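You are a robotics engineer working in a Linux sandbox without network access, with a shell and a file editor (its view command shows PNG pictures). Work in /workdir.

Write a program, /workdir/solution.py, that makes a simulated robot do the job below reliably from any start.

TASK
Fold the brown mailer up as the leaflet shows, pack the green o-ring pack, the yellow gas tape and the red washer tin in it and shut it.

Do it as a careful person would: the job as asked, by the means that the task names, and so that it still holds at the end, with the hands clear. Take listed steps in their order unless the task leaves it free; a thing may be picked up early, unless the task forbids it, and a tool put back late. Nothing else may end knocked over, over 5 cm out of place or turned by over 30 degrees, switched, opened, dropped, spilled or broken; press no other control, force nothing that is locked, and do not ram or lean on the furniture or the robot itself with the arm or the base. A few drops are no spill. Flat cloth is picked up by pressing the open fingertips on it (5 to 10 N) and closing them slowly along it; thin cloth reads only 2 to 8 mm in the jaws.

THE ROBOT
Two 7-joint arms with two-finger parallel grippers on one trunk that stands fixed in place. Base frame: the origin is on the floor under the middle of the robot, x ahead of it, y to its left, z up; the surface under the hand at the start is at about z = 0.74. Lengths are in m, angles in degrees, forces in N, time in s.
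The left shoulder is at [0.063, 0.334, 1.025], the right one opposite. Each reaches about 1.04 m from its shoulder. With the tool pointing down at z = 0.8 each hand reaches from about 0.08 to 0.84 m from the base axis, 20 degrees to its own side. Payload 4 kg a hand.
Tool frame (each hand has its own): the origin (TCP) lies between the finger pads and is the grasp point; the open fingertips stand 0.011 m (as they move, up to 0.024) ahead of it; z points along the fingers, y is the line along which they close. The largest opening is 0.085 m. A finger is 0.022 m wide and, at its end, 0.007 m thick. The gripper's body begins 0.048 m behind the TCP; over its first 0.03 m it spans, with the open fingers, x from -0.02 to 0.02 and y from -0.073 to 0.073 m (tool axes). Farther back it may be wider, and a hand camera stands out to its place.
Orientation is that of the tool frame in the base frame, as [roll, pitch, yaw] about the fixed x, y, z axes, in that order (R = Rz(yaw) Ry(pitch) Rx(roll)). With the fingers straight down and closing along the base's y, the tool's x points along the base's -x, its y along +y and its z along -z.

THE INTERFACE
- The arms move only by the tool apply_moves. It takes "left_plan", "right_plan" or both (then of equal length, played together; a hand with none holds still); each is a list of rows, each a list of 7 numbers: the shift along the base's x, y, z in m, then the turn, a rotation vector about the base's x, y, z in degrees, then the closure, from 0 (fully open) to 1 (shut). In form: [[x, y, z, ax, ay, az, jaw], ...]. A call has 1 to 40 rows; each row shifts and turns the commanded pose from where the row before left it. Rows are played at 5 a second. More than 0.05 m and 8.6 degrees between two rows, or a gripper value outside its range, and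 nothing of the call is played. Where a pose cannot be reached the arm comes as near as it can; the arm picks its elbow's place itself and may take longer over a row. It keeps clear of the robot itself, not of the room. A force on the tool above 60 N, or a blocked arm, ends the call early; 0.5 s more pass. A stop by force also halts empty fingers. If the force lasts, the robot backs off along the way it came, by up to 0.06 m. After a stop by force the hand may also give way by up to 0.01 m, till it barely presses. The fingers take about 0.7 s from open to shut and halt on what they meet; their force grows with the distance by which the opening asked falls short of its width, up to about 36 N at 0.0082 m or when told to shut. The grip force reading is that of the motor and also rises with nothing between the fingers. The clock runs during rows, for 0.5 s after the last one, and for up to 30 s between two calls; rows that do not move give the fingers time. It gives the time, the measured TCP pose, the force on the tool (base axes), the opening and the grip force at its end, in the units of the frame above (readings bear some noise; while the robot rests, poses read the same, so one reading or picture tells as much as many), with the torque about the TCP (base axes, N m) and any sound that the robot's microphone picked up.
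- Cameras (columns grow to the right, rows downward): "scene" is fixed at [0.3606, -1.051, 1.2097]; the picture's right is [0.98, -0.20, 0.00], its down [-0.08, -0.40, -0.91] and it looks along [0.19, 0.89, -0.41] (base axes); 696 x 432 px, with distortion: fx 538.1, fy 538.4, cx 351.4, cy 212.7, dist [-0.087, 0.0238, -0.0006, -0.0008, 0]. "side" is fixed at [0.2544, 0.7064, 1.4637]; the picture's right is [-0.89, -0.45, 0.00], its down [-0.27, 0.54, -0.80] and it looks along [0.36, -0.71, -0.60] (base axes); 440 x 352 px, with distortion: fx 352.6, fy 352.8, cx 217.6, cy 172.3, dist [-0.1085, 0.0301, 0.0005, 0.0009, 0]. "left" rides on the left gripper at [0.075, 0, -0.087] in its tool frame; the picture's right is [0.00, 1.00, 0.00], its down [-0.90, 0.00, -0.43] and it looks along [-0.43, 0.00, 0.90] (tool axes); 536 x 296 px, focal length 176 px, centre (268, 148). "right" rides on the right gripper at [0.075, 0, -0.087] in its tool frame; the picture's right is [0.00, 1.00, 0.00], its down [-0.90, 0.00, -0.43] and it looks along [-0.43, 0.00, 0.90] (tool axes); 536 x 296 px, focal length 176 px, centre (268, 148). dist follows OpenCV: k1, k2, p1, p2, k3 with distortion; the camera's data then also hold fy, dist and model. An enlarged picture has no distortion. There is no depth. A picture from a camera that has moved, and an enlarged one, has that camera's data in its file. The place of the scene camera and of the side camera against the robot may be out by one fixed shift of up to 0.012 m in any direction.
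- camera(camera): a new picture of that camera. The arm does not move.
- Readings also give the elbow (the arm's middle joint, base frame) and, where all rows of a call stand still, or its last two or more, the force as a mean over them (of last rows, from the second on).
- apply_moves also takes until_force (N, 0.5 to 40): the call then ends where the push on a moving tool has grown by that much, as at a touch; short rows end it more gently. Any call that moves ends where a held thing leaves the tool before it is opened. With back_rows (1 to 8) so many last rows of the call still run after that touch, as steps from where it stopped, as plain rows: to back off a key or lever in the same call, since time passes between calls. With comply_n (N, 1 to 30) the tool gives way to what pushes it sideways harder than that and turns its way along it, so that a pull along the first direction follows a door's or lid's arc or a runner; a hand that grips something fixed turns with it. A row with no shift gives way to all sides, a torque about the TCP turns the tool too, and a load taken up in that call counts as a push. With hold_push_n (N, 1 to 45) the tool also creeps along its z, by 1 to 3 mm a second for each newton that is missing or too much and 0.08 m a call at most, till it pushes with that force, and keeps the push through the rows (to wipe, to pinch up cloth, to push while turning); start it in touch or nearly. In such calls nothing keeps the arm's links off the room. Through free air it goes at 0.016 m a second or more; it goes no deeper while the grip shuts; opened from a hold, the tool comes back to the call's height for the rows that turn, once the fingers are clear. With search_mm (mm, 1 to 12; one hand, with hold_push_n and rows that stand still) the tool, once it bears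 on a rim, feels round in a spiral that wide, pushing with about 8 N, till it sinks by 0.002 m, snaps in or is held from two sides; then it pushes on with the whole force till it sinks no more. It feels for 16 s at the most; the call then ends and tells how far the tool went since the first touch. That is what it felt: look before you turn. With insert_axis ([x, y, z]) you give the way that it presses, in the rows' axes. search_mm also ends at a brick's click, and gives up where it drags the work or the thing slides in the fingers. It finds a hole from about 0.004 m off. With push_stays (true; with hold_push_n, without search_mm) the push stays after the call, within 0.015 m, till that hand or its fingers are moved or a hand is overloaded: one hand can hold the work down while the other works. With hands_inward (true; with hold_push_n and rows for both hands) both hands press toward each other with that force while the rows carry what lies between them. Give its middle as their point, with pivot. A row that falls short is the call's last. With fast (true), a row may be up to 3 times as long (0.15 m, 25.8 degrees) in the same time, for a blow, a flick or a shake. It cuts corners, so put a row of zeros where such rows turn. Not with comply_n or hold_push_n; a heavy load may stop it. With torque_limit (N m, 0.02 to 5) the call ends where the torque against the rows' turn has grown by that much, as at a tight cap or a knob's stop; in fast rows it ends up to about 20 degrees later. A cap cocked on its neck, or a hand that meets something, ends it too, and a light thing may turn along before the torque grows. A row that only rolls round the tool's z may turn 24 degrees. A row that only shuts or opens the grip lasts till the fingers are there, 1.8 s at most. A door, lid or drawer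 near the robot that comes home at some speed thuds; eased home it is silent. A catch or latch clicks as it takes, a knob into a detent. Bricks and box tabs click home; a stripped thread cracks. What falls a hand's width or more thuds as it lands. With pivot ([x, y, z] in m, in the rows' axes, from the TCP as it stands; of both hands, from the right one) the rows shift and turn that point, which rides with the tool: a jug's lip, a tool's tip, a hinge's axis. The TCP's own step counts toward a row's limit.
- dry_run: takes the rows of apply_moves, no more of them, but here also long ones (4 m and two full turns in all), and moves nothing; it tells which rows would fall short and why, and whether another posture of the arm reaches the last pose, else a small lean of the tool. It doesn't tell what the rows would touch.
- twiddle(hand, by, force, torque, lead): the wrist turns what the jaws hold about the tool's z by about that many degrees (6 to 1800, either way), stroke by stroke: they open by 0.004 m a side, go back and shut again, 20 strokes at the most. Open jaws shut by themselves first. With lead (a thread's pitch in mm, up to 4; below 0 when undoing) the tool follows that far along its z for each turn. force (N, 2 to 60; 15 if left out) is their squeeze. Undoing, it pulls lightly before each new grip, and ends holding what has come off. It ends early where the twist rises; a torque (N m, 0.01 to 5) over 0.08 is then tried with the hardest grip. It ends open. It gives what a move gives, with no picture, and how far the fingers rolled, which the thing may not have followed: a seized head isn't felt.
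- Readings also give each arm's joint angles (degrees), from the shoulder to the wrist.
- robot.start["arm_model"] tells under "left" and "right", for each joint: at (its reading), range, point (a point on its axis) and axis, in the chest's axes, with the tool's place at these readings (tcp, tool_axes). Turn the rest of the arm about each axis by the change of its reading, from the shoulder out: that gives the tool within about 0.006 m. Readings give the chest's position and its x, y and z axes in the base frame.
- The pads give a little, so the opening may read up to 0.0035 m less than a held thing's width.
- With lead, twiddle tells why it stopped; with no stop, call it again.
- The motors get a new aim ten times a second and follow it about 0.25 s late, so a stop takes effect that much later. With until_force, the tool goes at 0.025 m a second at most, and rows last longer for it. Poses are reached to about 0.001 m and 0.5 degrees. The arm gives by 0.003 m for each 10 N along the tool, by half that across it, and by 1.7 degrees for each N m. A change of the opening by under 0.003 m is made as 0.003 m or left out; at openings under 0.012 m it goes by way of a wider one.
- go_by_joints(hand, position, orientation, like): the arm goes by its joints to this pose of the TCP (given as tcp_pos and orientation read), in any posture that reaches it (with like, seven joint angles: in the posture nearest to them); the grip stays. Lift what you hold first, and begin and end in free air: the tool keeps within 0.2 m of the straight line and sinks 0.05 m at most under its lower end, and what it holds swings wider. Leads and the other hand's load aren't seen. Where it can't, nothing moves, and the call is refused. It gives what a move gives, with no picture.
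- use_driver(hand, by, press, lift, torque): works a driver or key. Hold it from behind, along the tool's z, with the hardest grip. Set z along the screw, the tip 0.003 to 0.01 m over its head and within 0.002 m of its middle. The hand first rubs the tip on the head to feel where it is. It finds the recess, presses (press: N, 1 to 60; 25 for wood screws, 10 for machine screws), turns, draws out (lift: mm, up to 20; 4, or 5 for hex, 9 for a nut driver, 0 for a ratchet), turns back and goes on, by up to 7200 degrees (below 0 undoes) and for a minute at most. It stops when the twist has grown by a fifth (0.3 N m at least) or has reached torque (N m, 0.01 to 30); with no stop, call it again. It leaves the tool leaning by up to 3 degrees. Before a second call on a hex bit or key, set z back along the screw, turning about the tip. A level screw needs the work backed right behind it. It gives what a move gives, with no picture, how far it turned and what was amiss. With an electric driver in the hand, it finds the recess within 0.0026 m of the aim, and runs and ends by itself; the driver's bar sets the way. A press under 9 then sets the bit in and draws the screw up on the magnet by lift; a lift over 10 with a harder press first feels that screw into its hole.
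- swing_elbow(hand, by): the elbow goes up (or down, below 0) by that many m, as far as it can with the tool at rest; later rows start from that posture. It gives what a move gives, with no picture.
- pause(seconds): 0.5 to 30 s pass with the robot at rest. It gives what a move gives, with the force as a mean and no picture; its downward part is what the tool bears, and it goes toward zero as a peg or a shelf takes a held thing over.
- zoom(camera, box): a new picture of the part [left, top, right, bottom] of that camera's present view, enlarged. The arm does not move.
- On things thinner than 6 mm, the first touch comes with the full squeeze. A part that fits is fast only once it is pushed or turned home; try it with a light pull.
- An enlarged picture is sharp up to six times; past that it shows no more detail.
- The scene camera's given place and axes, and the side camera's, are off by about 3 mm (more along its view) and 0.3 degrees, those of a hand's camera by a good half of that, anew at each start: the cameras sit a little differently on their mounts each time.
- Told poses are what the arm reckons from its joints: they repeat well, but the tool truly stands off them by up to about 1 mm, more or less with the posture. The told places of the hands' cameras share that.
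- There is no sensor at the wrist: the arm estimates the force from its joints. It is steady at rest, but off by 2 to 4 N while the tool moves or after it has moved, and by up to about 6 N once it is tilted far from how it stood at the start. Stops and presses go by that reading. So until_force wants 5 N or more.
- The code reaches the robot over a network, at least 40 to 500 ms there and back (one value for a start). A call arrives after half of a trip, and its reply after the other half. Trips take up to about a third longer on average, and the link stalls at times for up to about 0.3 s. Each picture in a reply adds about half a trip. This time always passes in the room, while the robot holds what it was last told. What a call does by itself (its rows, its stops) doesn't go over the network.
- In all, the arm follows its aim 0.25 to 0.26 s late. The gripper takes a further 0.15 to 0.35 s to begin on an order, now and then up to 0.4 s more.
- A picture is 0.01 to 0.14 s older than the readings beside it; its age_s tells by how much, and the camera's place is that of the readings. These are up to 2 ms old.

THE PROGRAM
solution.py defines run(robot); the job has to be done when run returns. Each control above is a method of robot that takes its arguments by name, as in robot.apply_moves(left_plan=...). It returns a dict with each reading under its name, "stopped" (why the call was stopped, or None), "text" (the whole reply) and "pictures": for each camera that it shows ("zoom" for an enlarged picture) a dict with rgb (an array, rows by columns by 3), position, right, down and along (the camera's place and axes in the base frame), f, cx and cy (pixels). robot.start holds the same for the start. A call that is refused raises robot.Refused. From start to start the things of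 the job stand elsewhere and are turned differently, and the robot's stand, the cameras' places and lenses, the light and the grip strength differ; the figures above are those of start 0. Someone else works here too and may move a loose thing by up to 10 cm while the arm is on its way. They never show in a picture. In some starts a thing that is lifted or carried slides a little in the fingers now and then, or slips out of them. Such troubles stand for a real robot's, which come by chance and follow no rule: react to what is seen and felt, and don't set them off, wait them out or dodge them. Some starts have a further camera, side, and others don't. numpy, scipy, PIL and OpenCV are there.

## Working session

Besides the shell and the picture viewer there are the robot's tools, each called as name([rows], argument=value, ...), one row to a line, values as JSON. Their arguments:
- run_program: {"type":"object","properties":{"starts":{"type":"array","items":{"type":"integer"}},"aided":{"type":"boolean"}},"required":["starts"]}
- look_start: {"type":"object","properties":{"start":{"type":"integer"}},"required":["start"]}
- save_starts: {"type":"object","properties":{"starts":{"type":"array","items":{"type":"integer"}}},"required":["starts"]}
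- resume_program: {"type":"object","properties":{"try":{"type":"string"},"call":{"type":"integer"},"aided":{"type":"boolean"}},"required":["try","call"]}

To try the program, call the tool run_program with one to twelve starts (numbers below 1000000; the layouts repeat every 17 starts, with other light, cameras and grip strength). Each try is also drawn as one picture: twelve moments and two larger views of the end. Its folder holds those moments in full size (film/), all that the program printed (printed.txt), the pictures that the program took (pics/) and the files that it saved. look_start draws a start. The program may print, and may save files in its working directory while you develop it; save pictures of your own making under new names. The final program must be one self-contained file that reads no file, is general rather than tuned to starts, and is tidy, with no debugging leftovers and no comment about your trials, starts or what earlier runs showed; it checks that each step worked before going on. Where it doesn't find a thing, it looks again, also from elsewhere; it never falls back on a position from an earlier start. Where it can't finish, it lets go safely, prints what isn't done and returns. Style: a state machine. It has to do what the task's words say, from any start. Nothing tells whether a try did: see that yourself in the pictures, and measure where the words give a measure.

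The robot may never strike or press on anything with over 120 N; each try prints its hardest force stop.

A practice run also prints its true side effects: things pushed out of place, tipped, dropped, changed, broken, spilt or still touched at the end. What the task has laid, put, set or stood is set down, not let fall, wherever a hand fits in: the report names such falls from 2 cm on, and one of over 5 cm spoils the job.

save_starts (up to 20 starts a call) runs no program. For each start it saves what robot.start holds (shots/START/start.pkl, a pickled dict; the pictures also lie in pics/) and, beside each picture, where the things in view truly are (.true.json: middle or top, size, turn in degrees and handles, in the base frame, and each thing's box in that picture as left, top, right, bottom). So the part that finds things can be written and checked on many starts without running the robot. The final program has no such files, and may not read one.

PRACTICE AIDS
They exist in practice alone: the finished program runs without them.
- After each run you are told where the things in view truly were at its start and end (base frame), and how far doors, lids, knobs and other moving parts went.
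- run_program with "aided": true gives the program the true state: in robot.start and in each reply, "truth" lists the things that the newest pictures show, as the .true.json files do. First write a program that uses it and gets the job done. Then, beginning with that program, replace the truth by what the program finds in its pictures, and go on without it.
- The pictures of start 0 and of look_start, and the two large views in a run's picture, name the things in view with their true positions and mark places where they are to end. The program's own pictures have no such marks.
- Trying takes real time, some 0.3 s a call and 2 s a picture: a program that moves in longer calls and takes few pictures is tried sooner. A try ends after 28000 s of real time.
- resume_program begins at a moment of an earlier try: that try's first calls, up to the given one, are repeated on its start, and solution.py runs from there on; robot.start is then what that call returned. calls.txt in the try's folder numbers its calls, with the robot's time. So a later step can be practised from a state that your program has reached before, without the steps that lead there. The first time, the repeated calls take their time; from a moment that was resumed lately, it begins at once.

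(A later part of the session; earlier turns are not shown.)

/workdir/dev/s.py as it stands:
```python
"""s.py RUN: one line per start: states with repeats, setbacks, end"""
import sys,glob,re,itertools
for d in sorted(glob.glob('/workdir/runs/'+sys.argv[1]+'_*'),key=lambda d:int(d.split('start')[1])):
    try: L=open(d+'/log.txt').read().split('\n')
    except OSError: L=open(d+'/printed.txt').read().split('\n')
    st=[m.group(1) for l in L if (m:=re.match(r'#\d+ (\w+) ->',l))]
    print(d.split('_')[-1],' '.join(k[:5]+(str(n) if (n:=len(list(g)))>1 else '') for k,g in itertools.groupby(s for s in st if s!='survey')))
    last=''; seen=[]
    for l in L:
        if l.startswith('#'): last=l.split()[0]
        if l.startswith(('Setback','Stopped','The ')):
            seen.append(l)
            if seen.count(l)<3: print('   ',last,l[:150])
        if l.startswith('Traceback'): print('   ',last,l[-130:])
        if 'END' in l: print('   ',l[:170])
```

run_program(starts=[17,35,57,75,97,116], aided=true)

```text
start 17: the program ran to its end; ended at 1480 s after 511 calls; force stops 0; side effects: none; picture: runs/060_start17/film.png
truly, at the start (base frame, m): brown mailer middle [0.611, -0.229, 0.741], turned -64.0 degrees; green o-ring pack middle [0.522, -0.52, 0.748], turned 10.0 degrees; brown mailer inside top [0.615, -0.227, 0.743], turned -64.0 degrees; yellow gas tape middle [0.477, -0.43, 0.748], turned -72.0 degrees; red washer tin middle [0.615, 0.069, 0.748], turned -59.0 degrees; brown mailer left inner wall middle [0.52, -0.042, 0.741], turned to 0.0 degrees (shut 90.0, open 0.0); brown mailer left front ear middle [0.475, -0.16, 0.741], turned to -0.0 degrees (shut 90.0, open 0.0); brown mailer left wall top middle [0.536, -0.076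, 0.741], turned to 0.0 degrees (shut 90.0, open 0.0); brown mailer right front ear middle [0.582, -0.379, 0.741], turned to -0.0 degrees (shut 90.0, open 0.0); brown mailer left outer wall middle [0.553, -0.11, 0.741], turned to -0.0 degrees (shut 90.0, open 0.0); brown mailer front wall middle [0.527, -0.27, 0.741], turned to 0.0 degrees (shut 90.0, open 0.0); brown mailer left back ear middle [0.641, -0.08, 0.741], turned to 0.0 degrees (shut 90.0, open 0.0); brown mailer right outer wall middle [0.669, -0.349, 0.741], turned to -0.0 degrees (shut 90.0, open 0.0); brown mailer right wall top middle [0.686, -0.383, 0.741], turned to 0.0 degrees (shut 90.0, open 0.0); brown mailer right inner wall middle [0.702, -0.416, 0.741], turned to 0.0 degrees (shut 90.0, open 0.0); brown mailer back wall middle [0.695, -0.188, 0.741], turned to -0.0 degrees (shut 90.0, open 0.0)
truly, at the end (base frame, m): brown mailer middle [0.569, 0.001, 0.741], turned -86.0 degrees; green o-ring pack middle [0.545, 0.001, 0.751], turned 96.0 degrees; brown mailer inside top [0.573, 0.001, 0.743], turned -86.0 degrees; yellow gas tape middle [0.599, -0.043, 0.751], turned -62.0 degrees; red washer tin middle [0.591, 0.026, 0.751], turned -62.0 degrees; brown mailer left wall top middle [0.563, 0.096, 0.81], turned to 90.6 degrees (shut 90.0, open 0.0); brown mailer right wall top middle [0.575, -0.094, 0.811], turned to 90.4 degrees (shut 90.0, open 0.0); brown mailer left front ear middle [0.53, 0.094, 0.775], turned to 89.5 degrees (shut 90.0, open 0.0); brown mailer right front ear middle [0.542, -0.096, 0.775], turned to 89.5 degrees (shut 90.0, open 0.0); brown mailer left outer wall middle [0.563, 0.099, 0.776], turned to 89.6 degrees (shut 90.0, open 0.0); brown mailer left inner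 wall middle [0.563, 0.092, 0.776], turned to 88.8 degrees (shut 90.0, open 0.0); brown mailer left lid wing middle [0.565, 0.082, 0.783], turned to 103.2 degrees (shut 90.0, open 0.0); brown mailer right outer wall middle [0.575, -0.097, 0.776], turned to 89.6 degrees (shut 90.0, open 0.0); brown mailer right inner wall middle [0.575, -0.09, 0.776], turned to 89.0 degrees (shut 90.0, open 0.0); brown mailer right lid wing middle [0.575, -0.081, 0.783], turned to 100.6 degrees (shut 90.0, open 0.0); brown mailer left back ear middle [0.595, 0.098, 0.774], turned to 89.5 degrees (shut 90.0, open 0.0)
truly, parts that move: brown mailer left inner wall turns from 90 (shut) to 0 (open) degrees: 0 at the start, -0.3 to 99.3 on the way, 88.8 at the end; brown mailer left front ear turns from 90 (shut) to 0 (open) degrees: -0 at the start, -62.8 to 169.4 on the way, 89.5 at the end; brown mailer left wall top turns from 90 (shut) to 0 (open) degrees: 0 at the start, 0 to 98.2 on the way, 90.6 at the end; brown mailer right front ear turns from 90 (shut) to 0 (open) degrees: -0 at the start, -64.4 to 166.1 on the way, 89.5 at the end; brown mailer left outer wall turns from 90 (shut) to 0 (open) degrees: -0 at the start, -0 to 90.4 on the way, 89.6 at the end; brown mailer front wall turns from 90 (shut) to 0 (open) degrees: 0 at the start, -0.1 to 158.4 on the way, 89.2 at the end; brown mailer left back ear turns from 90 (shut) to 0 (open) degrees: 0 at the start, -64.7 to 162.7 on the way, 89.5 at the end; brown mailer right outer wall turns from 90 (shut) to 0 (open) degrees: -0 at the start, -0 to 90.4 on the way, 89.6 at the end

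start 35: the program ran to its end; ended at 1685 s after 632 calls; force stops 0; side effects: none; picture: runs/060_start35/film.png
truly, at the start (base frame, m): brown mailer middle [0.564, -0.061, 0.741], turned -89.0 degrees; green o-ring pack middle [0.703, -0.289, 0.748], turned 65.0 degrees; brown mailer inside top [0.568, -0.061, 0.743], turned -89.0 degrees; yellow gas tape middle [0.573, -0.407, 0.748], turned -91.0 degrees; red washer tin middle [0.624, 0.303, 0.748], turned 99.0 degrees; brown mailer left front ear middle [0.469, 0.058, 0.741], turned to -0.0 degrees (shut 90.0, open 0.0); brown mailer right front ear middle [0.474, -0.184, 0.741], turned to -0.0 degrees (shut 90.0, open 0.0); brown mailer left inner wall middle [0.559, 0.147, 0.741], turned to 0.0 degrees (shut 90.0, open 0.0); brown mailer right inner wall middle [0.568, -0.269, 0.741], turned to 0.0 degrees (shut 90.0, open 0.0); brown mailer left wall top middle [0.56, 0.11, 0.741], turned to 0.0 degrees (shut 90.0, open 0.0); brown mailer right wall top middle [0.568, -0.232, 0.741], turned to 0.0 degrees (shut 90.0, open 0.0); brown mailer left outer wall middle [0.561, 0.072, 0.741], turned to -0.0 degrees (shut 90.0, open 0.0); brown mailer right outer wall middle [0.567, -0.194, 0.741], turned to -0.0 degrees (shut 90.0, open 0.0); brown mailer front wall middle [0.47, -0.063, 0.741], turned to 0.0 degrees (shut 90.0, open 0.0); brown mailer right back ear middle [0.659, -0.18, 0.741], turned to 0.0 degrees (shut 90.0, open 0.0); brown mailer left back ear middle [0.653, 0.062, 0.741], turned to 0.0 degrees (shut 90.0, open 0.0)
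truly, at the end (base frame, m): brown mailer middle [0.563, -0.001, 0.741], turned -88.0 degrees; green o-ring pack middle [0.539, 0.005, 0.751], turned 93.0 degrees; brown mailer inside top [0.567, -0.001, 0.743], turned -88.0 degrees; yellow gas tape middle [0.589, -0.044, 0.751], turned -98.0 degrees; red washer tin middle [0.586, 0.026, 0.751], turned 102.0 degrees; brown mailer left wall top middle [0.559, 0.094, 0.811], turned to 89.8 degrees (shut 90.0, open 0.0); brown mailer right wall top middle [0.566, -0.096, 0.81], turned to 92.2 degrees (shut 90.0, open 0.0); brown mailer right front ear middle [0.533, -0.097, 0.775], turned to 89.5 degrees (shut 90.0, open 0.0); brown mailer left front ear middle [0.526, 0.093, 0.775], turned to 89.5 degrees (shut 90.0, open 0.0); brown mailer left outer wall middle [0.559, 0.097, 0.776], turned to 89.6 degrees (shut 90.0, open 0.0); brown mailer right outer wall middle [0.566, -0.1, 0.776], turned to 89.6 degrees (shut 90.0, open 0.0); brown mailer left inner wall middle [0.559, 0.09, 0.777], turned to 89.6 degrees (shut 90.0, open 0.0); brown mailer right inner wall middle [0.566, -0.092, 0.776], turned to 87.2 degrees (shut 90.0, open 0.0); brown mailer left lid wing middle [0.561, 0.08, 0.783], turned to 103.2 degrees (shut 90.0, open 0.0); brown mailer right lid wing middle [0.566, -0.083, 0.783], turned to 102.4 degrees (shut 90.0, open 0.0); brown mailer left back ear middle [0.591, 0.095, 0.774], turned to 89.5 degrees (shut 90.0, open 0.0)
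truly, parts that move: brown mailer left front ear turns from 90 (shut) to 0 (open) degrees: -0 at the start, -51.6 to 167.8 on the way, 89.5 at the end; brown mailer right front ear turns from 90 (shut) to 0 (open) degrees: -0 at the start, -60.9 to 166.2 on the way, 89.5 at the end; brown mailer left inner wall turns from 90 (shut) to 0 (open) degrees: 0 at the start, -1.4 to 108 on the way, 89.6 at the end; brown mailer right inner wall turns from 90 (shut) to 0 (open) degrees: 0 at the start, 0 to 107.9 on the way, 87.2 at the end; brown mailer left wall top turns from 90 (shut) to 0 (open) degrees: 0 at the start, 0 to 98.1 on the way, 89.8 at the end; brown mailer right wall top turns from 90 (shut) to 0 (open) degrees: 0 at the start, 0 to 98.3 on the way, 92.2 at the end; brown mailer left outer wall turns from 90 (shut) to 0 (open) degrees: -0 at the start, -0 to 90.4 on the way, 89.6 at the end; brown mailer right outer wall turns from 90 (shut) to 0 (open) degrees: -0 at the start, -0 to 90.4 on the way, 89.6 at the end

start 57: the program ran to its end; ended at 1571 s after 567 calls; force stops 0; side effects: none; picture: runs/060_start57/film.png
truly, at the start (base frame, m): brown mailer middle [0.557, -0.071, 0.741], turned 118.0 degrees; green o-ring pack middle [0.395, -0.395, 0.748], turned -8.0 degrees; brown mailer inside top [0.554, -0.073, 0.743], turned 118.0 degrees; yellow gas tape middle [0.502, -0.344, 0.748], turned 155.0 degrees; red washer tin middle [0.451, 0.218, 0.748], turned -101.0 degrees; brown mailer right outer wall middle [0.494, 0.046, 0.741], turned to -0.0 degrees (shut 90.0, open 0.0); brown mailer right wall top middle [0.476, 0.079, 0.741], turned to 0.0 degrees (shut 90.0, open 0.0); brown mailer right back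 ear middle [0.418, -0.008, 0.741], turned to 0.0 degrees (shut 90.0, open 0.0); brown mailer right inner wall middle [0.459, 0.112, 0.741], turned to 0.0 degrees (shut 90.0, open 0.0); brown mailer right front ear middle [0.581, 0.079, 0.741], turned to -0.0 degrees (shut 90.0, open 0.0); brown mailer back wall middle [0.475, -0.115, 0.741], turned to -0.0 degrees (shut 90.0, open 0.0); brown mailer right lid wing middle [0.34, -0.06, 0.741], turned to 0.0 degrees (shut 90.0, open 0.0); brown mailer front wall middle [0.639, -0.027, 0.741], turned to 0.0 degrees (shut 90.0, open 0.0); brown mailer lid middle [0.394, -0.159, 0.741], turned to -0.0 degrees (shut 90.0, open 0.0); brown mailer left lid wing middle [0.447, -0.258, 0.741], turned to 0.0 degrees (shut 90.0, open 0.0); brown mailer left back ear middle [0.533, -0.222, 0.741], turned to 0.0 degrees (shut 90.0, open 0.0)
truly, at the end (base frame, m): brown mailer middle [0.557, 0.005, 0.741], turned -88.0 degrees; green o-ring pack middle [0.536, 0.006, 0.751], turned -88.0 degrees; brown mailer inside top [0.561, 0.005, 0.743], turned -88.0 degrees; yellow gas tape middle [0.588, -0.039, 0.751], turned 165.0 degrees; red washer tin middle [0.584, 0.031, 0.751], turned -99.0 degrees; brown mailer left wall top middle [0.553, 0.1, 0.811], turned to 89.2 degrees (shut 90.0, open 0.0); brown mailer right wall top middle [0.561, -0.09, 0.81], turned to 91.4 degrees (shut 90.0, open 0.0); brown mailer left front ear middle [0.52, 0.098, 0.775], turned to 89.5 degrees (shut 90.0, open 0.0); brown mailer right front ear middle [0.528, -0.092, 0.775], turned to 89.5 degrees (shut 90.0, open 0.0); brown mailer left outer wall middle [0.553, 0.103, 0.776], turned to 89.6 degrees (shut 90.0, open 0.0); brown mailer left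 inner wall middle [0.553, 0.096, 0.777], turned to 90.2 degrees (shut 90.0, open 0.0); brown mailer left lid wing middle [0.555, 0.086, 0.783], turned to 103.2 degrees (shut 90.0, open 0.0); brown mailer right outer wall middle [0.561, -0.094, 0.776], turned to 89.6 degrees (shut 90.0, open 0.0); brown mailer right inner wall middle [0.561, -0.087, 0.776], turned to 88.0 degrees (shut 90.0, open 0.0); brown mailer right lid wing middle [0.561, -0.078, 0.783], turned to 100.0 degrees (shut 90.0, open 0.0); brown mailer left back ear middle [0.585, 0.101, 0.774], turned to 89.5 degrees (shut 90.0, open 0.0)
truly, parts that move: brown mailer right outer wall turns from 90 (shut) to 0 (open) degrees: -0 at the start, -0.1 to 90.4 on the way, 89.6 at the end; brown mailer right wall top turns from 90 (shut) to 0 (open) degrees: 0 at the start, 0 to 98 on the way, 91.4 at the end; brown mailer right back ear turns from 90 (shut) to 0 (open) degrees: 0 at the start, -61.8 to 164.2 on the way, 89.5 at the end; brown mailer right inner wall turns from 90 (shut) to 0 (open) degrees: 0 at the start, 0 to 109.5 on the way, 88 at the end; brown mailer right front ear turns from 90 (shut) to 0 (open) degrees: -0 at the start, -62 to 166.7 on the way, 89.5 at the end; brown mailer back wall turns from 90 (shut) to 0 (open) degrees: -0 at the start, -0.2 to 156.9 on the way, 91.1 at the end; brown mailer right lid wing turns from 90 (shut) to 0 (open) degrees: 0 at the start, 0 to 172 on the way, 100 at the end; brown mailer front wall turns from 90 (shut) to 0 (open) degrees: 0 at the start, -0.2 to 157.4 on the way, 89.2 at the end

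start 75: the program ran to its end; ended at 1645 s after 561 calls; force stops 0; side effects: none; picture: runs/060_start75/film.png
truly, at the start (base frame, m): brown mailer middle [0.454, -0.003, 0.741], turned -77.0 degrees; green o-ring pack middle [0.718, -0.259, 0.748], turned 176.0 degrees; brown mailer inside top [0.458, -0.002, 0.743], turned -77.0 degrees; yellow gas tape middle [0.434, -0.293, 0.748], turned 130.0 degrees; red washer tin middle [0.719, 0.205, 0.748], turned -99.0 degrees; brown mailer left back ear middle [0.516, 0.136, 0.741], turned to 0.0 degrees (shut 90.0, open 0.0); brown mailer right inner wall middle [0.503, -0.206, 0.741], turned to 0.0 degrees (shut 90.0, open 0.0); brown mailer left lid wing middle [0.608, 0.15, 0.741], turned to 0.0 degrees (shut 90.0, open 0.0); brown mailer right wall top middle [0.494, -0.169, 0.741], turned to 0.0 degrees (shut 90.0, open 0.0); brown mailer left outer wall middle [0.423, 0.126, 0.741], turned to -0.0 degrees (shut 90.0, open 0.0); brown mailer left wall top middle [0.414, 0.163, 0.741], turned to 0.0 degrees (shut 90.0, open 0.0); brown mailer right outer wall middle [0.485, -0.133, 0.741], turned to -0.0 degrees (shut 90.0, open 0.0); brown mailer left inner wall middle [0.406, 0.199, 0.741], turned to 0.0 degrees (shut 90.0, open 0.0); brown mailer back wall middle [0.545, 0.019, 0.741], turned to -0.0 degrees (shut 90.0, open 0.0); brown mailer right front ear middle [0.393, -0.143, 0.741], turned to -0.0 degrees (shut 90.0, open 0.0); brown mailer lid middle [0.635, 0.04, 0.741], turned to -0.0 degrees (shut 90.0, open 0.0)
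truly, at the end (base frame, m): brown mailer middle [0.56, 0.012, 0.741], turned -88.0 degrees; green o-ring pack middle [0.539, 0.009, 0.751], turned 92.0 degrees; brown mailer inside top [0.564, 0.012, 0.743], turned -88.0 degrees; yellow gas tape middle [0.587, -0.036, 0.751], turned 136.0 degrees; red washer tin middle [0.589, 0.035, 0.751], turned -110.0 degrees; brown mailer left wall top middle [0.557, 0.107, 0.811], turned to 90.2 degrees (shut 90.0, open 0.0); brown mailer left front ear middle [0.524, 0.106, 0.775], turned to 89.5 degrees (shut 90.0, open 0.0); brown mailer right wall top middle [0.563, -0.084, 0.811], turned to 88.8 degrees (shut 90.0, open 0.0); brown mailer left outer wall middle [0.557, 0.11, 0.776], turned to 89.6 degrees (shut 90.0, open 0.0); brown mailer left inner wall middle [0.557, 0.103, 0.777], turned to 89.2 degrees (shut 90.0, open 0.0); brown mailer left lid wing middle [0.559, 0.093, 0.783], turned to 103.2 degrees (shut 90.0, open 0.0); brown mailer right front ear middle [0.53, -0.084, 0.775], turned to 89.5 degrees (shut 90.0, open 0.0); brown mailer left back ear middle [0.589, 0.108, 0.774], turned to 89.5 degrees (shut 90.0, open 0.0); brown mailer right outer wall middle [0.563, -0.087, 0.776], turned to 89.6 degrees (shut 90.0, open 0.0); brown mailer right inner wall middle [0.563, -0.08, 0.777], turned to 90.6 degrees (shut 90.0, open 0.0); brown mailer right lid wing middle [0.563, -0.071, 0.783], turned to 100.7 degrees (shut 90.0, open 0.0)
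truly, parts that move: brown mailer left back ear turns from 90 (shut) to 0 (open) degrees: 0 at the start, -52.2 to 163.5 on the way, 89.5 at the end; brown mailer right inner wall turns from 90 (shut) to 0 (open) degrees: 0 at the start, 0 to 107.9 on the way, 90.6 at the end; brown mailer left lid wing turns from 90 (shut) to 0 (open) degrees: 0 at the start, 0 to 172 on the way, 103.2 at the end; brown mailer right wall top turns from 90 (shut) to 0 (open) degrees: 0 at the start, 0 to 98.1 on the way, 88.8 at the end; brown mailer left outer wall turns from 90 (shut) to 0 (open) degrees: -0 at the start, -0 to 90.4 on the way, 89.6 at the end; brown mailer left wall top turns from 90 (shut) to 0 (open) degrees: 0 at the start, 0 to 99.7 on the way, 90.2 at the end; brown mailer right outer wall turns from 90 (shut) to 0 (open) degrees: -0 at the start, -0 to 90.4 on the way, 89.6 at the end; brown mailer left inner wall turns from 90 (shut) to 0 (open) degrees: 0 at the start, -1.5 to 106.6 on the way, 89.2 at the end

start 97: the program ran to its end; ended at 1572 s after 522 calls; force stops 0; side effects: none; picture: runs/060_start97/film.png
truly, at the start (base frame, m): brown mailer middle [0.592, -0.067, 0.741], turned -122.0 degrees; green o-ring pack middle [0.608, -0.434, 0.748], turned -80.0 degrees; brown mailer inside top [0.596, -0.069, 0.743], turned -122.0 degrees; yellow gas tape middle [0.514, -0.419, 0.748], turned -67.0 degrees; red washer tin middle [0.504, 0.266, 0.748], turned -7.0 degrees; brown mailer front wall middle [0.513, -0.017, 0.741], turned to 0.0 degrees (shut 90.0, open 0.0); brown mailer left front ear middle [0.578, 0.085, 0.741], turned to -0.0 degrees (shut 90.0, open 0.0); brown mailer right front ear middle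 [0.45, -0.121, 0.741], turned to -0.0 degrees (shut 90.0, open 0.0); brown mailer right lid wing middle [0.69, -0.261, 0.741], turned to 0.0 degrees (shut 90.0, open 0.0); brown mailer right inner wall middle [0.482, -0.243, 0.741], turned to 0.0 degrees (shut 90.0, open 0.0); brown mailer right back ear middle [0.606, -0.218, 0.741], turned to 0.0 degrees (shut 90.0, open 0.0); brown mailer left outer wall middle [0.663, 0.046, 0.741], turned to -0.0 degrees (shut 90.0, open 0.0); brown mailer right wall top middle [0.501, -0.212, 0.741], turned to 0.0 degrees (shut 90.0, open 0.0); brown mailer left wall top middle [0.683, 0.078, 0.741], turned to 0.0 degrees (shut 90.0, open 0.0); brown mailer right outer wall middle [0.522, -0.18, 0.741], turned to -0.0 degrees (shut 90.0, open 0.0); brown mailer left inner wall middle [0.703, 0.11, 0.741], turned to 0.0 degrees (shut 90.0, open 0.0)
truly, at the end (base frame, m): brown mailer middle [0.561, 0.012, 0.741], turned -85.0 degrees; green o-ring pack middle [0.54, 0.009, 0.751], turned -84.0 degrees; brown mailer inside top [0.565, 0.012, 0.743], turned -85.0 degrees; yellow gas tape middle [0.595, -0.036, 0.751], turned -64.0 degrees; red washer tin middle [0.586, 0.035, 0.751], turned -2.0 degrees; brown mailer left wall top middle [0.553, 0.107, 0.81], turned to 90.8 degrees (shut 90.0, open 0.0); brown mailer left front ear middle [0.52, 0.104, 0.775], turned to 89.5 degrees (shut 90.0, open 0.0); brown mailer right wall top middle [0.57, -0.083, 0.81], turned to 91.1 degrees (shut 90.0, open 0.0); brown mailer left outer wall middle [0.553, 0.11, 0.776], turned to 89.6 degrees (shut 90.0, open 0.0); brown mailer left inner wall middle [0.553, 0.103, 0.776], turned to 88.6 degrees (shut 90.0, open 0.0); brown mailer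 left lid wing middle [0.555, 0.093, 0.783], turned to 103.2 degrees (shut 90.0, open 0.0); brown mailer right front ear middle [0.537, -0.086, 0.775], turned to 89.5 degrees (shut 90.0, open 0.0); brown mailer left back ear middle [0.585, 0.109, 0.774], turned to 89.5 degrees (shut 90.0, open 0.0); brown mailer right outer wall middle [0.57, -0.086, 0.776], turned to 89.6 degrees (shut 90.0, open 0.0); brown mailer right inner wall middle [0.569, -0.079, 0.776], turned to 88.3 degrees (shut 90.0, open 0.0); brown mailer right lid wing middle [0.57, -0.07, 0.783], turned to 100.4 degrees (shut 90.0, open 0.0)
truly, parts that move: brown mailer front wall turns from 90 (shut) to 0 (open) degrees: 0 at the start, 0 to 153.7 on the way, 89.3 at the end; brown mailer left front ear turns from 90 (shut) to 0 (open) degrees: -0 at the start, -47.3 to 167.4 on the way, 89.5 at the end; brown mailer right front ear turns from 90 (shut) to 0 (open) degrees: -0 at the start, -60.4 to 164.5 on the way, 89.5 at the end; brown mailer right lid wing turns from 90 (shut) to 0 (open) degrees: 0 at the start, -0.2 to 172 on the way, 100.4 at the end; brown mailer right inner wall turns from 90 (shut) to 0 (open) degrees: 0 at the start, 0 to 108.5 on the way, 88.3 at the end; brown mailer right back ear turns from 90 (shut) to 0 (open) degrees: 0 at the start, -60.2 to 164.1 on the way, 89.5 at the end; brown mailer left outer wall turns from 90 (shut) to 0 (open) degrees: -0 at the start, -0 to 90.4 on the way, 89.6 at the end; brown mailer right wall top turns from 90 (shut) to 0 (open) degrees: 0 at the start, 0 to 98.1 on the way, 91.1 at the end

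start 116: the program ran to its end; ended at 1559 s after 541 calls; force stops 1, the hardest at 60 N; side effects: none; picture: runs/060_start116/film.png
truly, at the start (base frame, m): brown mailer middle [0.552, 0.018, 0.741], turned -2.0 degrees; green o-ring pack middle [0.638, -0.297, 0.748], turned -124.0 degrees; brown mailer inside top [0.552, 0.022, 0.743], turned -2.0 degrees; yellow gas tape middle [0.397, -0.201, 0.748], turned 72.0 degrees; red washer tin middle [0.526, 0.468, 0.748], turned -89.0 degrees; brown mailer front wall middle [0.55, -0.075, 0.741], turned to 0.0 degrees (shut 90.0, open 0.0); brown mailer left front ear middle [0.428, -0.071, 0.741], turned to -0.0 degrees (shut 90.0, open 0.0); brown mailer left back ear middle [0.433, 0.113, 0.741], turned to 0.0 degrees (shut 90.0, open 0.0); brown mailer left lid wing middle [0.444, 0.206, 0.741], turned to 0.0 degrees (shut 90.0, open 0.0); brown mailer right front ear middle [0.671, -0.077, 0.741], turned to -0.0 degrees (shut 90.0, open 0.0); brown mailer back wall middle [0.554, 0.112, 0.741], turned to -0.0 degrees (shut 90.0, open 0.0); brown mailer left outer wall middle [0.419, 0.021, 0.741], turned to -0.0 degrees (shut 90.0, open 0.0); brown mailer left wall top middle [0.381, 0.022, 0.741], turned to 0.0 degrees (shut 90.0, open 0.0); brown mailer lid middle [0.557, 0.203, 0.741], turned to -0.0 degrees (shut 90.0, open 0.0); brown mailer left inner wall middle [0.344, 0.023, 0.741], turned to 0.0 degrees (shut 90.0, open 0.0); brown mailer tuck flap middle [0.559, 0.291, 0.741], turned to -0.0 degrees (shut 90.0, open 0.0)
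truly, at the end (base frame, m): brown mailer middle [0.554, 0.016, 0.741], turned -86.0 degrees; green o-ring pack middle [0.53, 0.014, 0.751], turned -85.0 degrees; brown mailer inside top [0.558, 0.017, 0.743], turned -86.0 degrees; yellow gas tape middle [0.585, -0.029, 0.751], turned 80.0 degrees; red washer tin middle [0.578, 0.041, 0.751], turned -86.0 degrees; brown mailer left wall top middle [0.547, 0.111, 0.81], turned to 91.6 degrees (shut 90.0, open 0.0); brown mailer left front ear middle [0.514, 0.109, 0.775], turned to 89.5 degrees (shut 90.0, open 0.0); brown mailer left outer wall middle [0.546, 0.115, 0.776], turned to 89.6 degrees (shut 90.0, open 0.0); brown mailer right wall top middle [0.561, -0.078, 0.81], turned to 91.3 degrees (shut 90.0, open 0.0); brown mailer left inner wall middle [0.547, 0.108, 0.776], turned to 87.8 degrees (shut 90.0, open 0.0); brown mailer left lid wing middle [0.549, 0.097, 0.783], turned to 103.2 degrees (shut 90.0, open 0.0); brown mailer left back ear middle [0.578, 0.114, 0.774], turned to 89.5 degrees (shut 90.0, open 0.0); brown mailer right front ear middle [0.528, -0.081, 0.775], turned to 89.5 degrees (shut 90.0, open 0.0); brown mailer right outer wall middle [0.561, -0.082, 0.776], turned to 89.6 degrees (shut 90.0, open 0.0); brown mailer right inner wall middle [0.561, -0.075, 0.776], turned to 88.1 degrees (shut 90.0, open 0.0); brown mailer right lid wing middle [0.561, -0.066, 0.783], turned to 100.4 degrees (shut 90.0, open 0.0)
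truly, parts that move: brown mailer front wall turns from 90 (shut) to 0 (open) degrees: 0 at the start, -0.3 to 156.6 on the way, 89.2 at the end; brown mailer left front ear turns from 90 (shut) to 0 (open) degrees: -0 at the start, -57.2 to 172 on the way, 89.5 at the end; brown mailer left back ear turns from 90 (shut) to 0 (open) degrees: 0 at the start, -55.6 to 161.1 on the way, 89.5 at the end; brown mailer left lid wing turns from 90 (shut) to 0 (open) degrees: 0 at the start, 0 to 172 on the way, 103.2 at the end; brown mailer right front ear turns from 90 (shut) to 0 (open) degrees: -0 at the start, -61.9 to 165.1 on the way, 89.5 at the end; brown mailer back wall turns from 90 (shut) to 0 (open) degrees: -0 at the start, -0 to 155.9 on the way, 91.1 at the end; brown mailer left outer wall turns from 90 (shut) to 0 (open) degrees: -0 at the start, -0 to 90.3 on the way, 89.6 at the end; brown mailer left wall top turns from 90 (shut) to 0 (open) degrees: 0 at the start, -0.2 to 99.1 on the way, 91.6 at the end
```

```bash
cd /workdir; python3 dev/s.py 060 | cut -c1-170; grep -h -E "inside|released L|pressed" runs/060_*/log.txt | sed -E 's/ [RL] lag=\[[^]]*\]//g' | cut -c1-120; grep -n -B7 -A4 "Setback" runs/060_start116/log.txt | cut -c1-200
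```

```text
start17 make_4 calib lift_2 raise3 fold_3 strai2 roll_3 pack stow pack stow push_ stow pack stow slide stow pack creas2 gathe shut_
    #511 shut_lid -> END t=1480 at=[39. 1. 4.] err=[0.2 0.1 0.3] pv=-24 true:gre[ -2. -24. 11.] yel[46. 27. 11.] red[-24. 24. 11.]
start35 make_5 calib lift_4 raise3 fold_3 strai2 roll_3 pack stow pack stow push_ stow pack stow slide stow pack creas2 gathe shut_
    #632 shut_lid -> END t=1685 at=[31. 1. 2.] err=[-1.7 1.9 -0.4] pv=-23 true:gre[ -7. -23. 11.] yel[44. 25. 11.] red[-26. 24. 11.]
start57 make_9 calib lift_2 raise3 fold_3 strai2 roll_3 pack stow pack stow push_ stow pack stow slide stow pack creas2 gathe shut_
    #567 shut_lid -> END t=1571 at=[26. 5. 3.] err=[-1.1 0. 0.3] pv=-21 true:gre[ -2. -21. 11.] yel[45. 29. 11.] red[-25. 28. 11.]
start75 make_4 calib lift_2 raise3 fold_3 strai2 roll_3 pack stow pack stow push_ stow pack recov pack stow slide stow pack creas2 gathe shut_
    #438 Setback in pack: stopped in row 12 (left hand): the held thing left the tool; the commanded pose is now the measured one
    #561 shut_lid -> END t=1644 at=[29. 12. 1.] err=[-1.1 -0.2 -0.6] pv=-21 true:gre[ 2. -21. 11.] yel[49. 25. 11.] red[-22. 30. 11.]
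start97 make_4 calib lift_2 raise3 fold_3 strai2 roll_3 pack stow pack stow push_ stow pack stow slide stow pack creas2 gathe shut_
    #522 shut_lid -> END t=1572 at=[30. 9. 5.] err=[-1.7 -2.5 -0.1] pv=-22 true:gre[ 1. -22. 11.] yel[51. 29. 11.] red[-21. 27. 11.]
start116 make_7 calib lift_2 raise2 recov raise2 fold_3 strai2 roll_3 pack stow pack stow push_ stow pack stow slide stow pack creas2 gathe shut_
    #159 Setback in raise_walls: stopped in row 1 (right hand): the force on the tool passed its limit at 60 N (the readings are from after the stop); the comm
    #541 shut_lid -> END t=1559 at=[23. 13. 4.] err=[-0.3 -2.9 -0. ] pv=-24 true:gre[ 0. -24. 11.] yel[47. 28. 11.] red[-23. 26. 11.]
#527 inside F=[ 0 -2 1] g=55.3 F=[3 6 8] g=7.7 err=[-3.8 -3.8 -1.5] lid=60 pv=-21
#529 released F=[ 3 2 -2] g=25.2 err=[ -9.2 -12.5 -2.3] tuck=110 lw=103 pv=-24
#532 pressed -6.5 F=[ 3 3 14] g=86.4 err=[ -8.9 -10.8 -0.6] lid=91 tuck=88 pv=-24
#498 inside F=[ 0 -2 -1] g=55.0 F=[-3 4 7] g=7.4 err=[-6.1 -3.1 -1.4] lid=60 pv=-21
#499 released F=[-1 -1 1] g=25.7 err=[-12. -2.9 -0.8] lid=62 tuck=110 lw=103 pv=-23
#502 pressed -7.1 F=[ 0 4 13] g=86.6 err=[-10.9 -2. -0.4] lid=91 tuck=88 pv=-24
#618 inside F=[2 0 3] g=53.2 F=[5 0 2] g=7.3 err=[-6.6 1.1 -1.3] lid=61 pv=-21
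#620 released F=[ 4 -2 1] g=27.5 err=[-12.5 -2.2 -1.4] tuck=107 lw=103 pv=-24
#623 pressed -5.9 F=[ 0 2 13] g=86.5 err=[-10.2 -0.5 -0.3] lid=91 tuck=88 pv=-24
#553 inside F=[ 0 -3 1] g=55.2 F=[ 6 10 1] g=7.6 err=[-4. -0.8 -1.3] lid=60 pv=-20
#555 released F=[ 4 3 -6] g=26.0 err=[ -8.9 -12.2 -2. ] tuck=111 lw=103 pv=-21
#558 pressed -6.2 F=[ 2 1 16] g=86.4 err=[ -7.8 -11.5 -0.6] lid=91 tuck=88 pv=-22
#547 inside F=[-1 -2 -2] g=53.6 F=[4 3 6] g=7.6 err=[-5.9 -3.3 -1.9] lid=61 pv=-20
#549 released F=[ 1 -2 1] g=25.9 err=[-10.1 -11.3 -1.8] tuck=112 lw=103 pv=-21
#552 pressed -6.0 F=[ 0 2 12] g=86.4 err=[ -8.2 -10.3 -1. ] lid=91 tuck=88 pv=-22
#508 inside F=[-1 -5 2] g=54.0 F=[0 5 5] g=7.6 err=[-5.3 -3.5 -1. ] lid=61 pv=-20
#510 released F=[2 0 1] g=27.9 err=[-11.1 -12.8 -4.3] tuck=106 lw=103 pv=-22
#513 pressed -5.8 F=[ 0 1 11] g=86.4 err=[ -7.7 -12.4 -3. ] lid=91 tuck=88 pv=-22
57-#136 lift_ears -> lift_ears t=314 at=[ 3. -1. 1.] err=[-0.2 -3.2 0.2]
58-#136 lift_ears -> raise_walls t=314 at=[ 3. -1. 1.] err=[-0.2 -3.2 0.2]
59-#141 pinched R lag=[-0.6 1.3 1.9] F=[2 2 5] g=2.7 err=[ 0.6 -2.9 0.1] rbe=29
60-#146 over 165 R lag=[-1.8 2.1 6.1] F=[-2 1 9] g=3.2 err=[ 9.6 -2.1 -3.8] bw=156 rbe=-61 lbe=-56 z=2
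61-#154 look 0.74 at=[3. 0. 1.] err=[-0.2 -3.8 0.3] bw=90/? rfe=28/38! rbe=-8/? lbe=-27/?
62-#154 raise_walls -> raise_walls t=381 at=[3. 0. 1.] err=[-0.2 -3.8 0.3]
63-#159 apply_moves ['stopped in row 1 (right hand): the force on the tool passed its limit at 60 N (the readings are from after the stop); the commanded pose is now the measured one']
64:Setback in raise_walls: stopped in row 1 (right hand): the force on the tool passed its limit at 60 N (the readings are from after the stop); the commanded pose is now the measured one
65-#159 raise_walls -> recover t=400 at=[3. 0. 1.] err=[ 0.4 -5.7 -0.1] bw=89 rfe=28 rbe=-10
66-#166 look 0.73 at=[2. 2. 1.] err=[-0.6 -4.2 0.3]
67-#166 recover -> raise_walls t=421 at=[2. 2. 1.] err=[-0.6 -4.2 0.3]
68-#171 pinched R lag=[-1.4 -0.7 1.4] F=[1 3 1] g=3.2 err=[ 0.5 -3.9 -0.1] rfe=31
```

```bash
cd /workdir; sed -n '/calibrate ->/,/lift_ears -> raise/p' runs/060_start35/log.txt | cut -c1-170; for r in runs/05[278]_* runs/060_*; do sed -n '/calibrate ->/,/raise_walls -> fold/p' $r/log.txt | grep -E "look" | grep -oE "r[fb]e=[0-9]+/[0-9]+" | tr '\n' ' '; echo -n '| '; done; echo; grep -h pinched runs/05[278]_*/log.txt runs/060_*/log.txt | grep -oE "lag=\[[^]]*\] F=\[[^]]*\]" | awk '{gsub(/\]/,""); print $NF}' | sort -n | tail -8 | tr '\n' ' '
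```

```text
#101 calibrate -> lift_ears t=201 at=[ 5. -6. -0.] err=[-0.4 2.1 -0.2]
#108 look 0.64 at=[ 5. -1. -0.] err=[ 0.1 7.1 -0.1]
#110 hold L lag=[0. 0. 0.] F=[ -5 -10 25] g=85.6 err=[0.1 7.3 0.1]
#115 preload 2.5 R lag=[-0.4 0.2 0.9] F=[0 1 3] g=85.1 err=[-0.1 7.4 0.1]
#116 lifted R lag=[-0.4 0.8 -0.7] F=[0 1 1] g=85.1 err=[-0. 12.8 0.2]
#124 preload 3.4 R lag=[0.8 0.6 0.2] F=[0 1 1] g=85.1 err=[-0.6 13.1 0.2]
#125 lifted R lag=[-0.1 0.1 -0.8] F=[ 1 3 -1] g=85.1 err=[-0.6 17.1 0.1]
#136 look 0.66 at=[ 6. -6. -0.] err=[ 0. 2.2 -0. ] rfe=2/0 rbe=1/0
#136 lift_ears -> lift_ears t=297 at=[ 6. -6. -0.] err=[ 0. 2.2 -0. ]
#140 look 0.64 at=[ 6. -2. -0.] err=[0.3 6.8 0. ] rfe=-6/0!
#142 hold L lag=[0. 0. 0.] F=[ -4 -11 26] g=85.6 err=[ 0.1 7.3 -0.1]
#147 preload 2.5 R lag=[0.7 0.1 0.8] F=[2 0 1] g=85.1 err=[ 0.1 7.3 -0.1]
#148 lifted R lag=[-0.6 -0. -0.1] F=[0 3 2] g=84.7 err=[ 0.1 11.6 -0.1]
#156 preload 3.2 R lag=[1.3 0.6 0.7] F=[0 2 2] g=85.1 err=[-0.1 11.6 -0. ]
#157 lifted R lag=[ 1.1 -0.5 -0.2] F=[0 3 0] g=84.7 err=[-0.1 15.3 0.1]
#168 look 0.66 at=[ 6. -7. -0.] err=[ 0.1 2.4 -0.1] rfe=2/0 rbe=2/0
#168 lift_ears -> lift_ears t=387 at=[ 6. -7. -0.] err=[ 0.1 2.4 -0.1]
#172 look 0.63 at=[ 7. -7. -0.] err=[ 0.4 1.6 -0. ] rfe=3/0 rbe=3/0
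#174 hold L lag=[0. 0. 0.] F=[-4 -9 26] g=85.6
#179 preload 0.7 R lag=[6. 1.8 0.1] F=[6 4 0] g=85.1
#180 lifted R lag=[-0. -0.2 -0.3] F=[ 1 1 -1] g=85.1 rbe=78
#188 preload 0.6 R lag=[ 4.8 -0.1 -0.5] F=[6 2 0] g=85.1 rbe=38
#189 lifted R lag=[ 0.3 -0.9 -0.4] F=[-1 3 -1] g=85.1 err=[-2.1 -0.4 0.3] rfe=77
#192 apply_moves ['stopped in row 3 (left hand): the held thing left the tool; the commanded pose is now the measured one']
#201 look 0.66 at=[ 8. -5. -1.] err=[-0.4 2.8 -0. ] rfe=40/39 rbe=40/38
#201 lift_ears -> lift_ears t=480 at=[ 8. -5. -1.] err=[-0.4 2.8 -0. ]
#201 lift_ears -> raise_walls t=480 at=[ 8. -5. -1.] err=[-0.4 2.8 -0. ]
rfe=36/37 rbe=37/38 | rfe=37/37 rbe=36/37 | rfe=37/39 rbe=36/38 | rfe=38/39 rbe=37/38 | rfe=31/38 rbe=42/38 | rfe=31/37 rbe=39/38 rfe=33/36 rfe=31/36 | rfe=36/39 rbe=36/38 | rfe=35/37 rbe=35/38 | rfe=36/37 rbe=37/38 | rfe=29/38 rbe=41/37 rfe=29/38 rfe=27/38 | rfe=40/37 rbe=39/38 rfe=41/37 rfe=40/37 | rfe=34/37 rbe=35/37 | rfe=39/38 rbe=38/38 | rfe=39/37 rbe=40/38 | rfe=31/37 rbe=40/37 rfe=31/37 | rfe=35/38 rbe=37/38 rfe=35/38 rfe=35/38 | rfe=35/37 rbe=35/38 | rfe=41/37 rbe=41/38 rfe=39/36 | rfe=29/38 rbe=29/37 rfe=28/38 | rfe=37/37 rbe=37/38 | rfe=2/0 rbe=1/0 rfe=2/0 rbe=2/0 rfe=3/0 rbe=3/0 rfe=40/39 rbe=40/38 | rfe=35/38 rbe=38/38 | rfe=36/38 rbe=40/38 | rfe=39/37 rbe=39/38 | 
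3 3 4 4 5 5 5 10 
```

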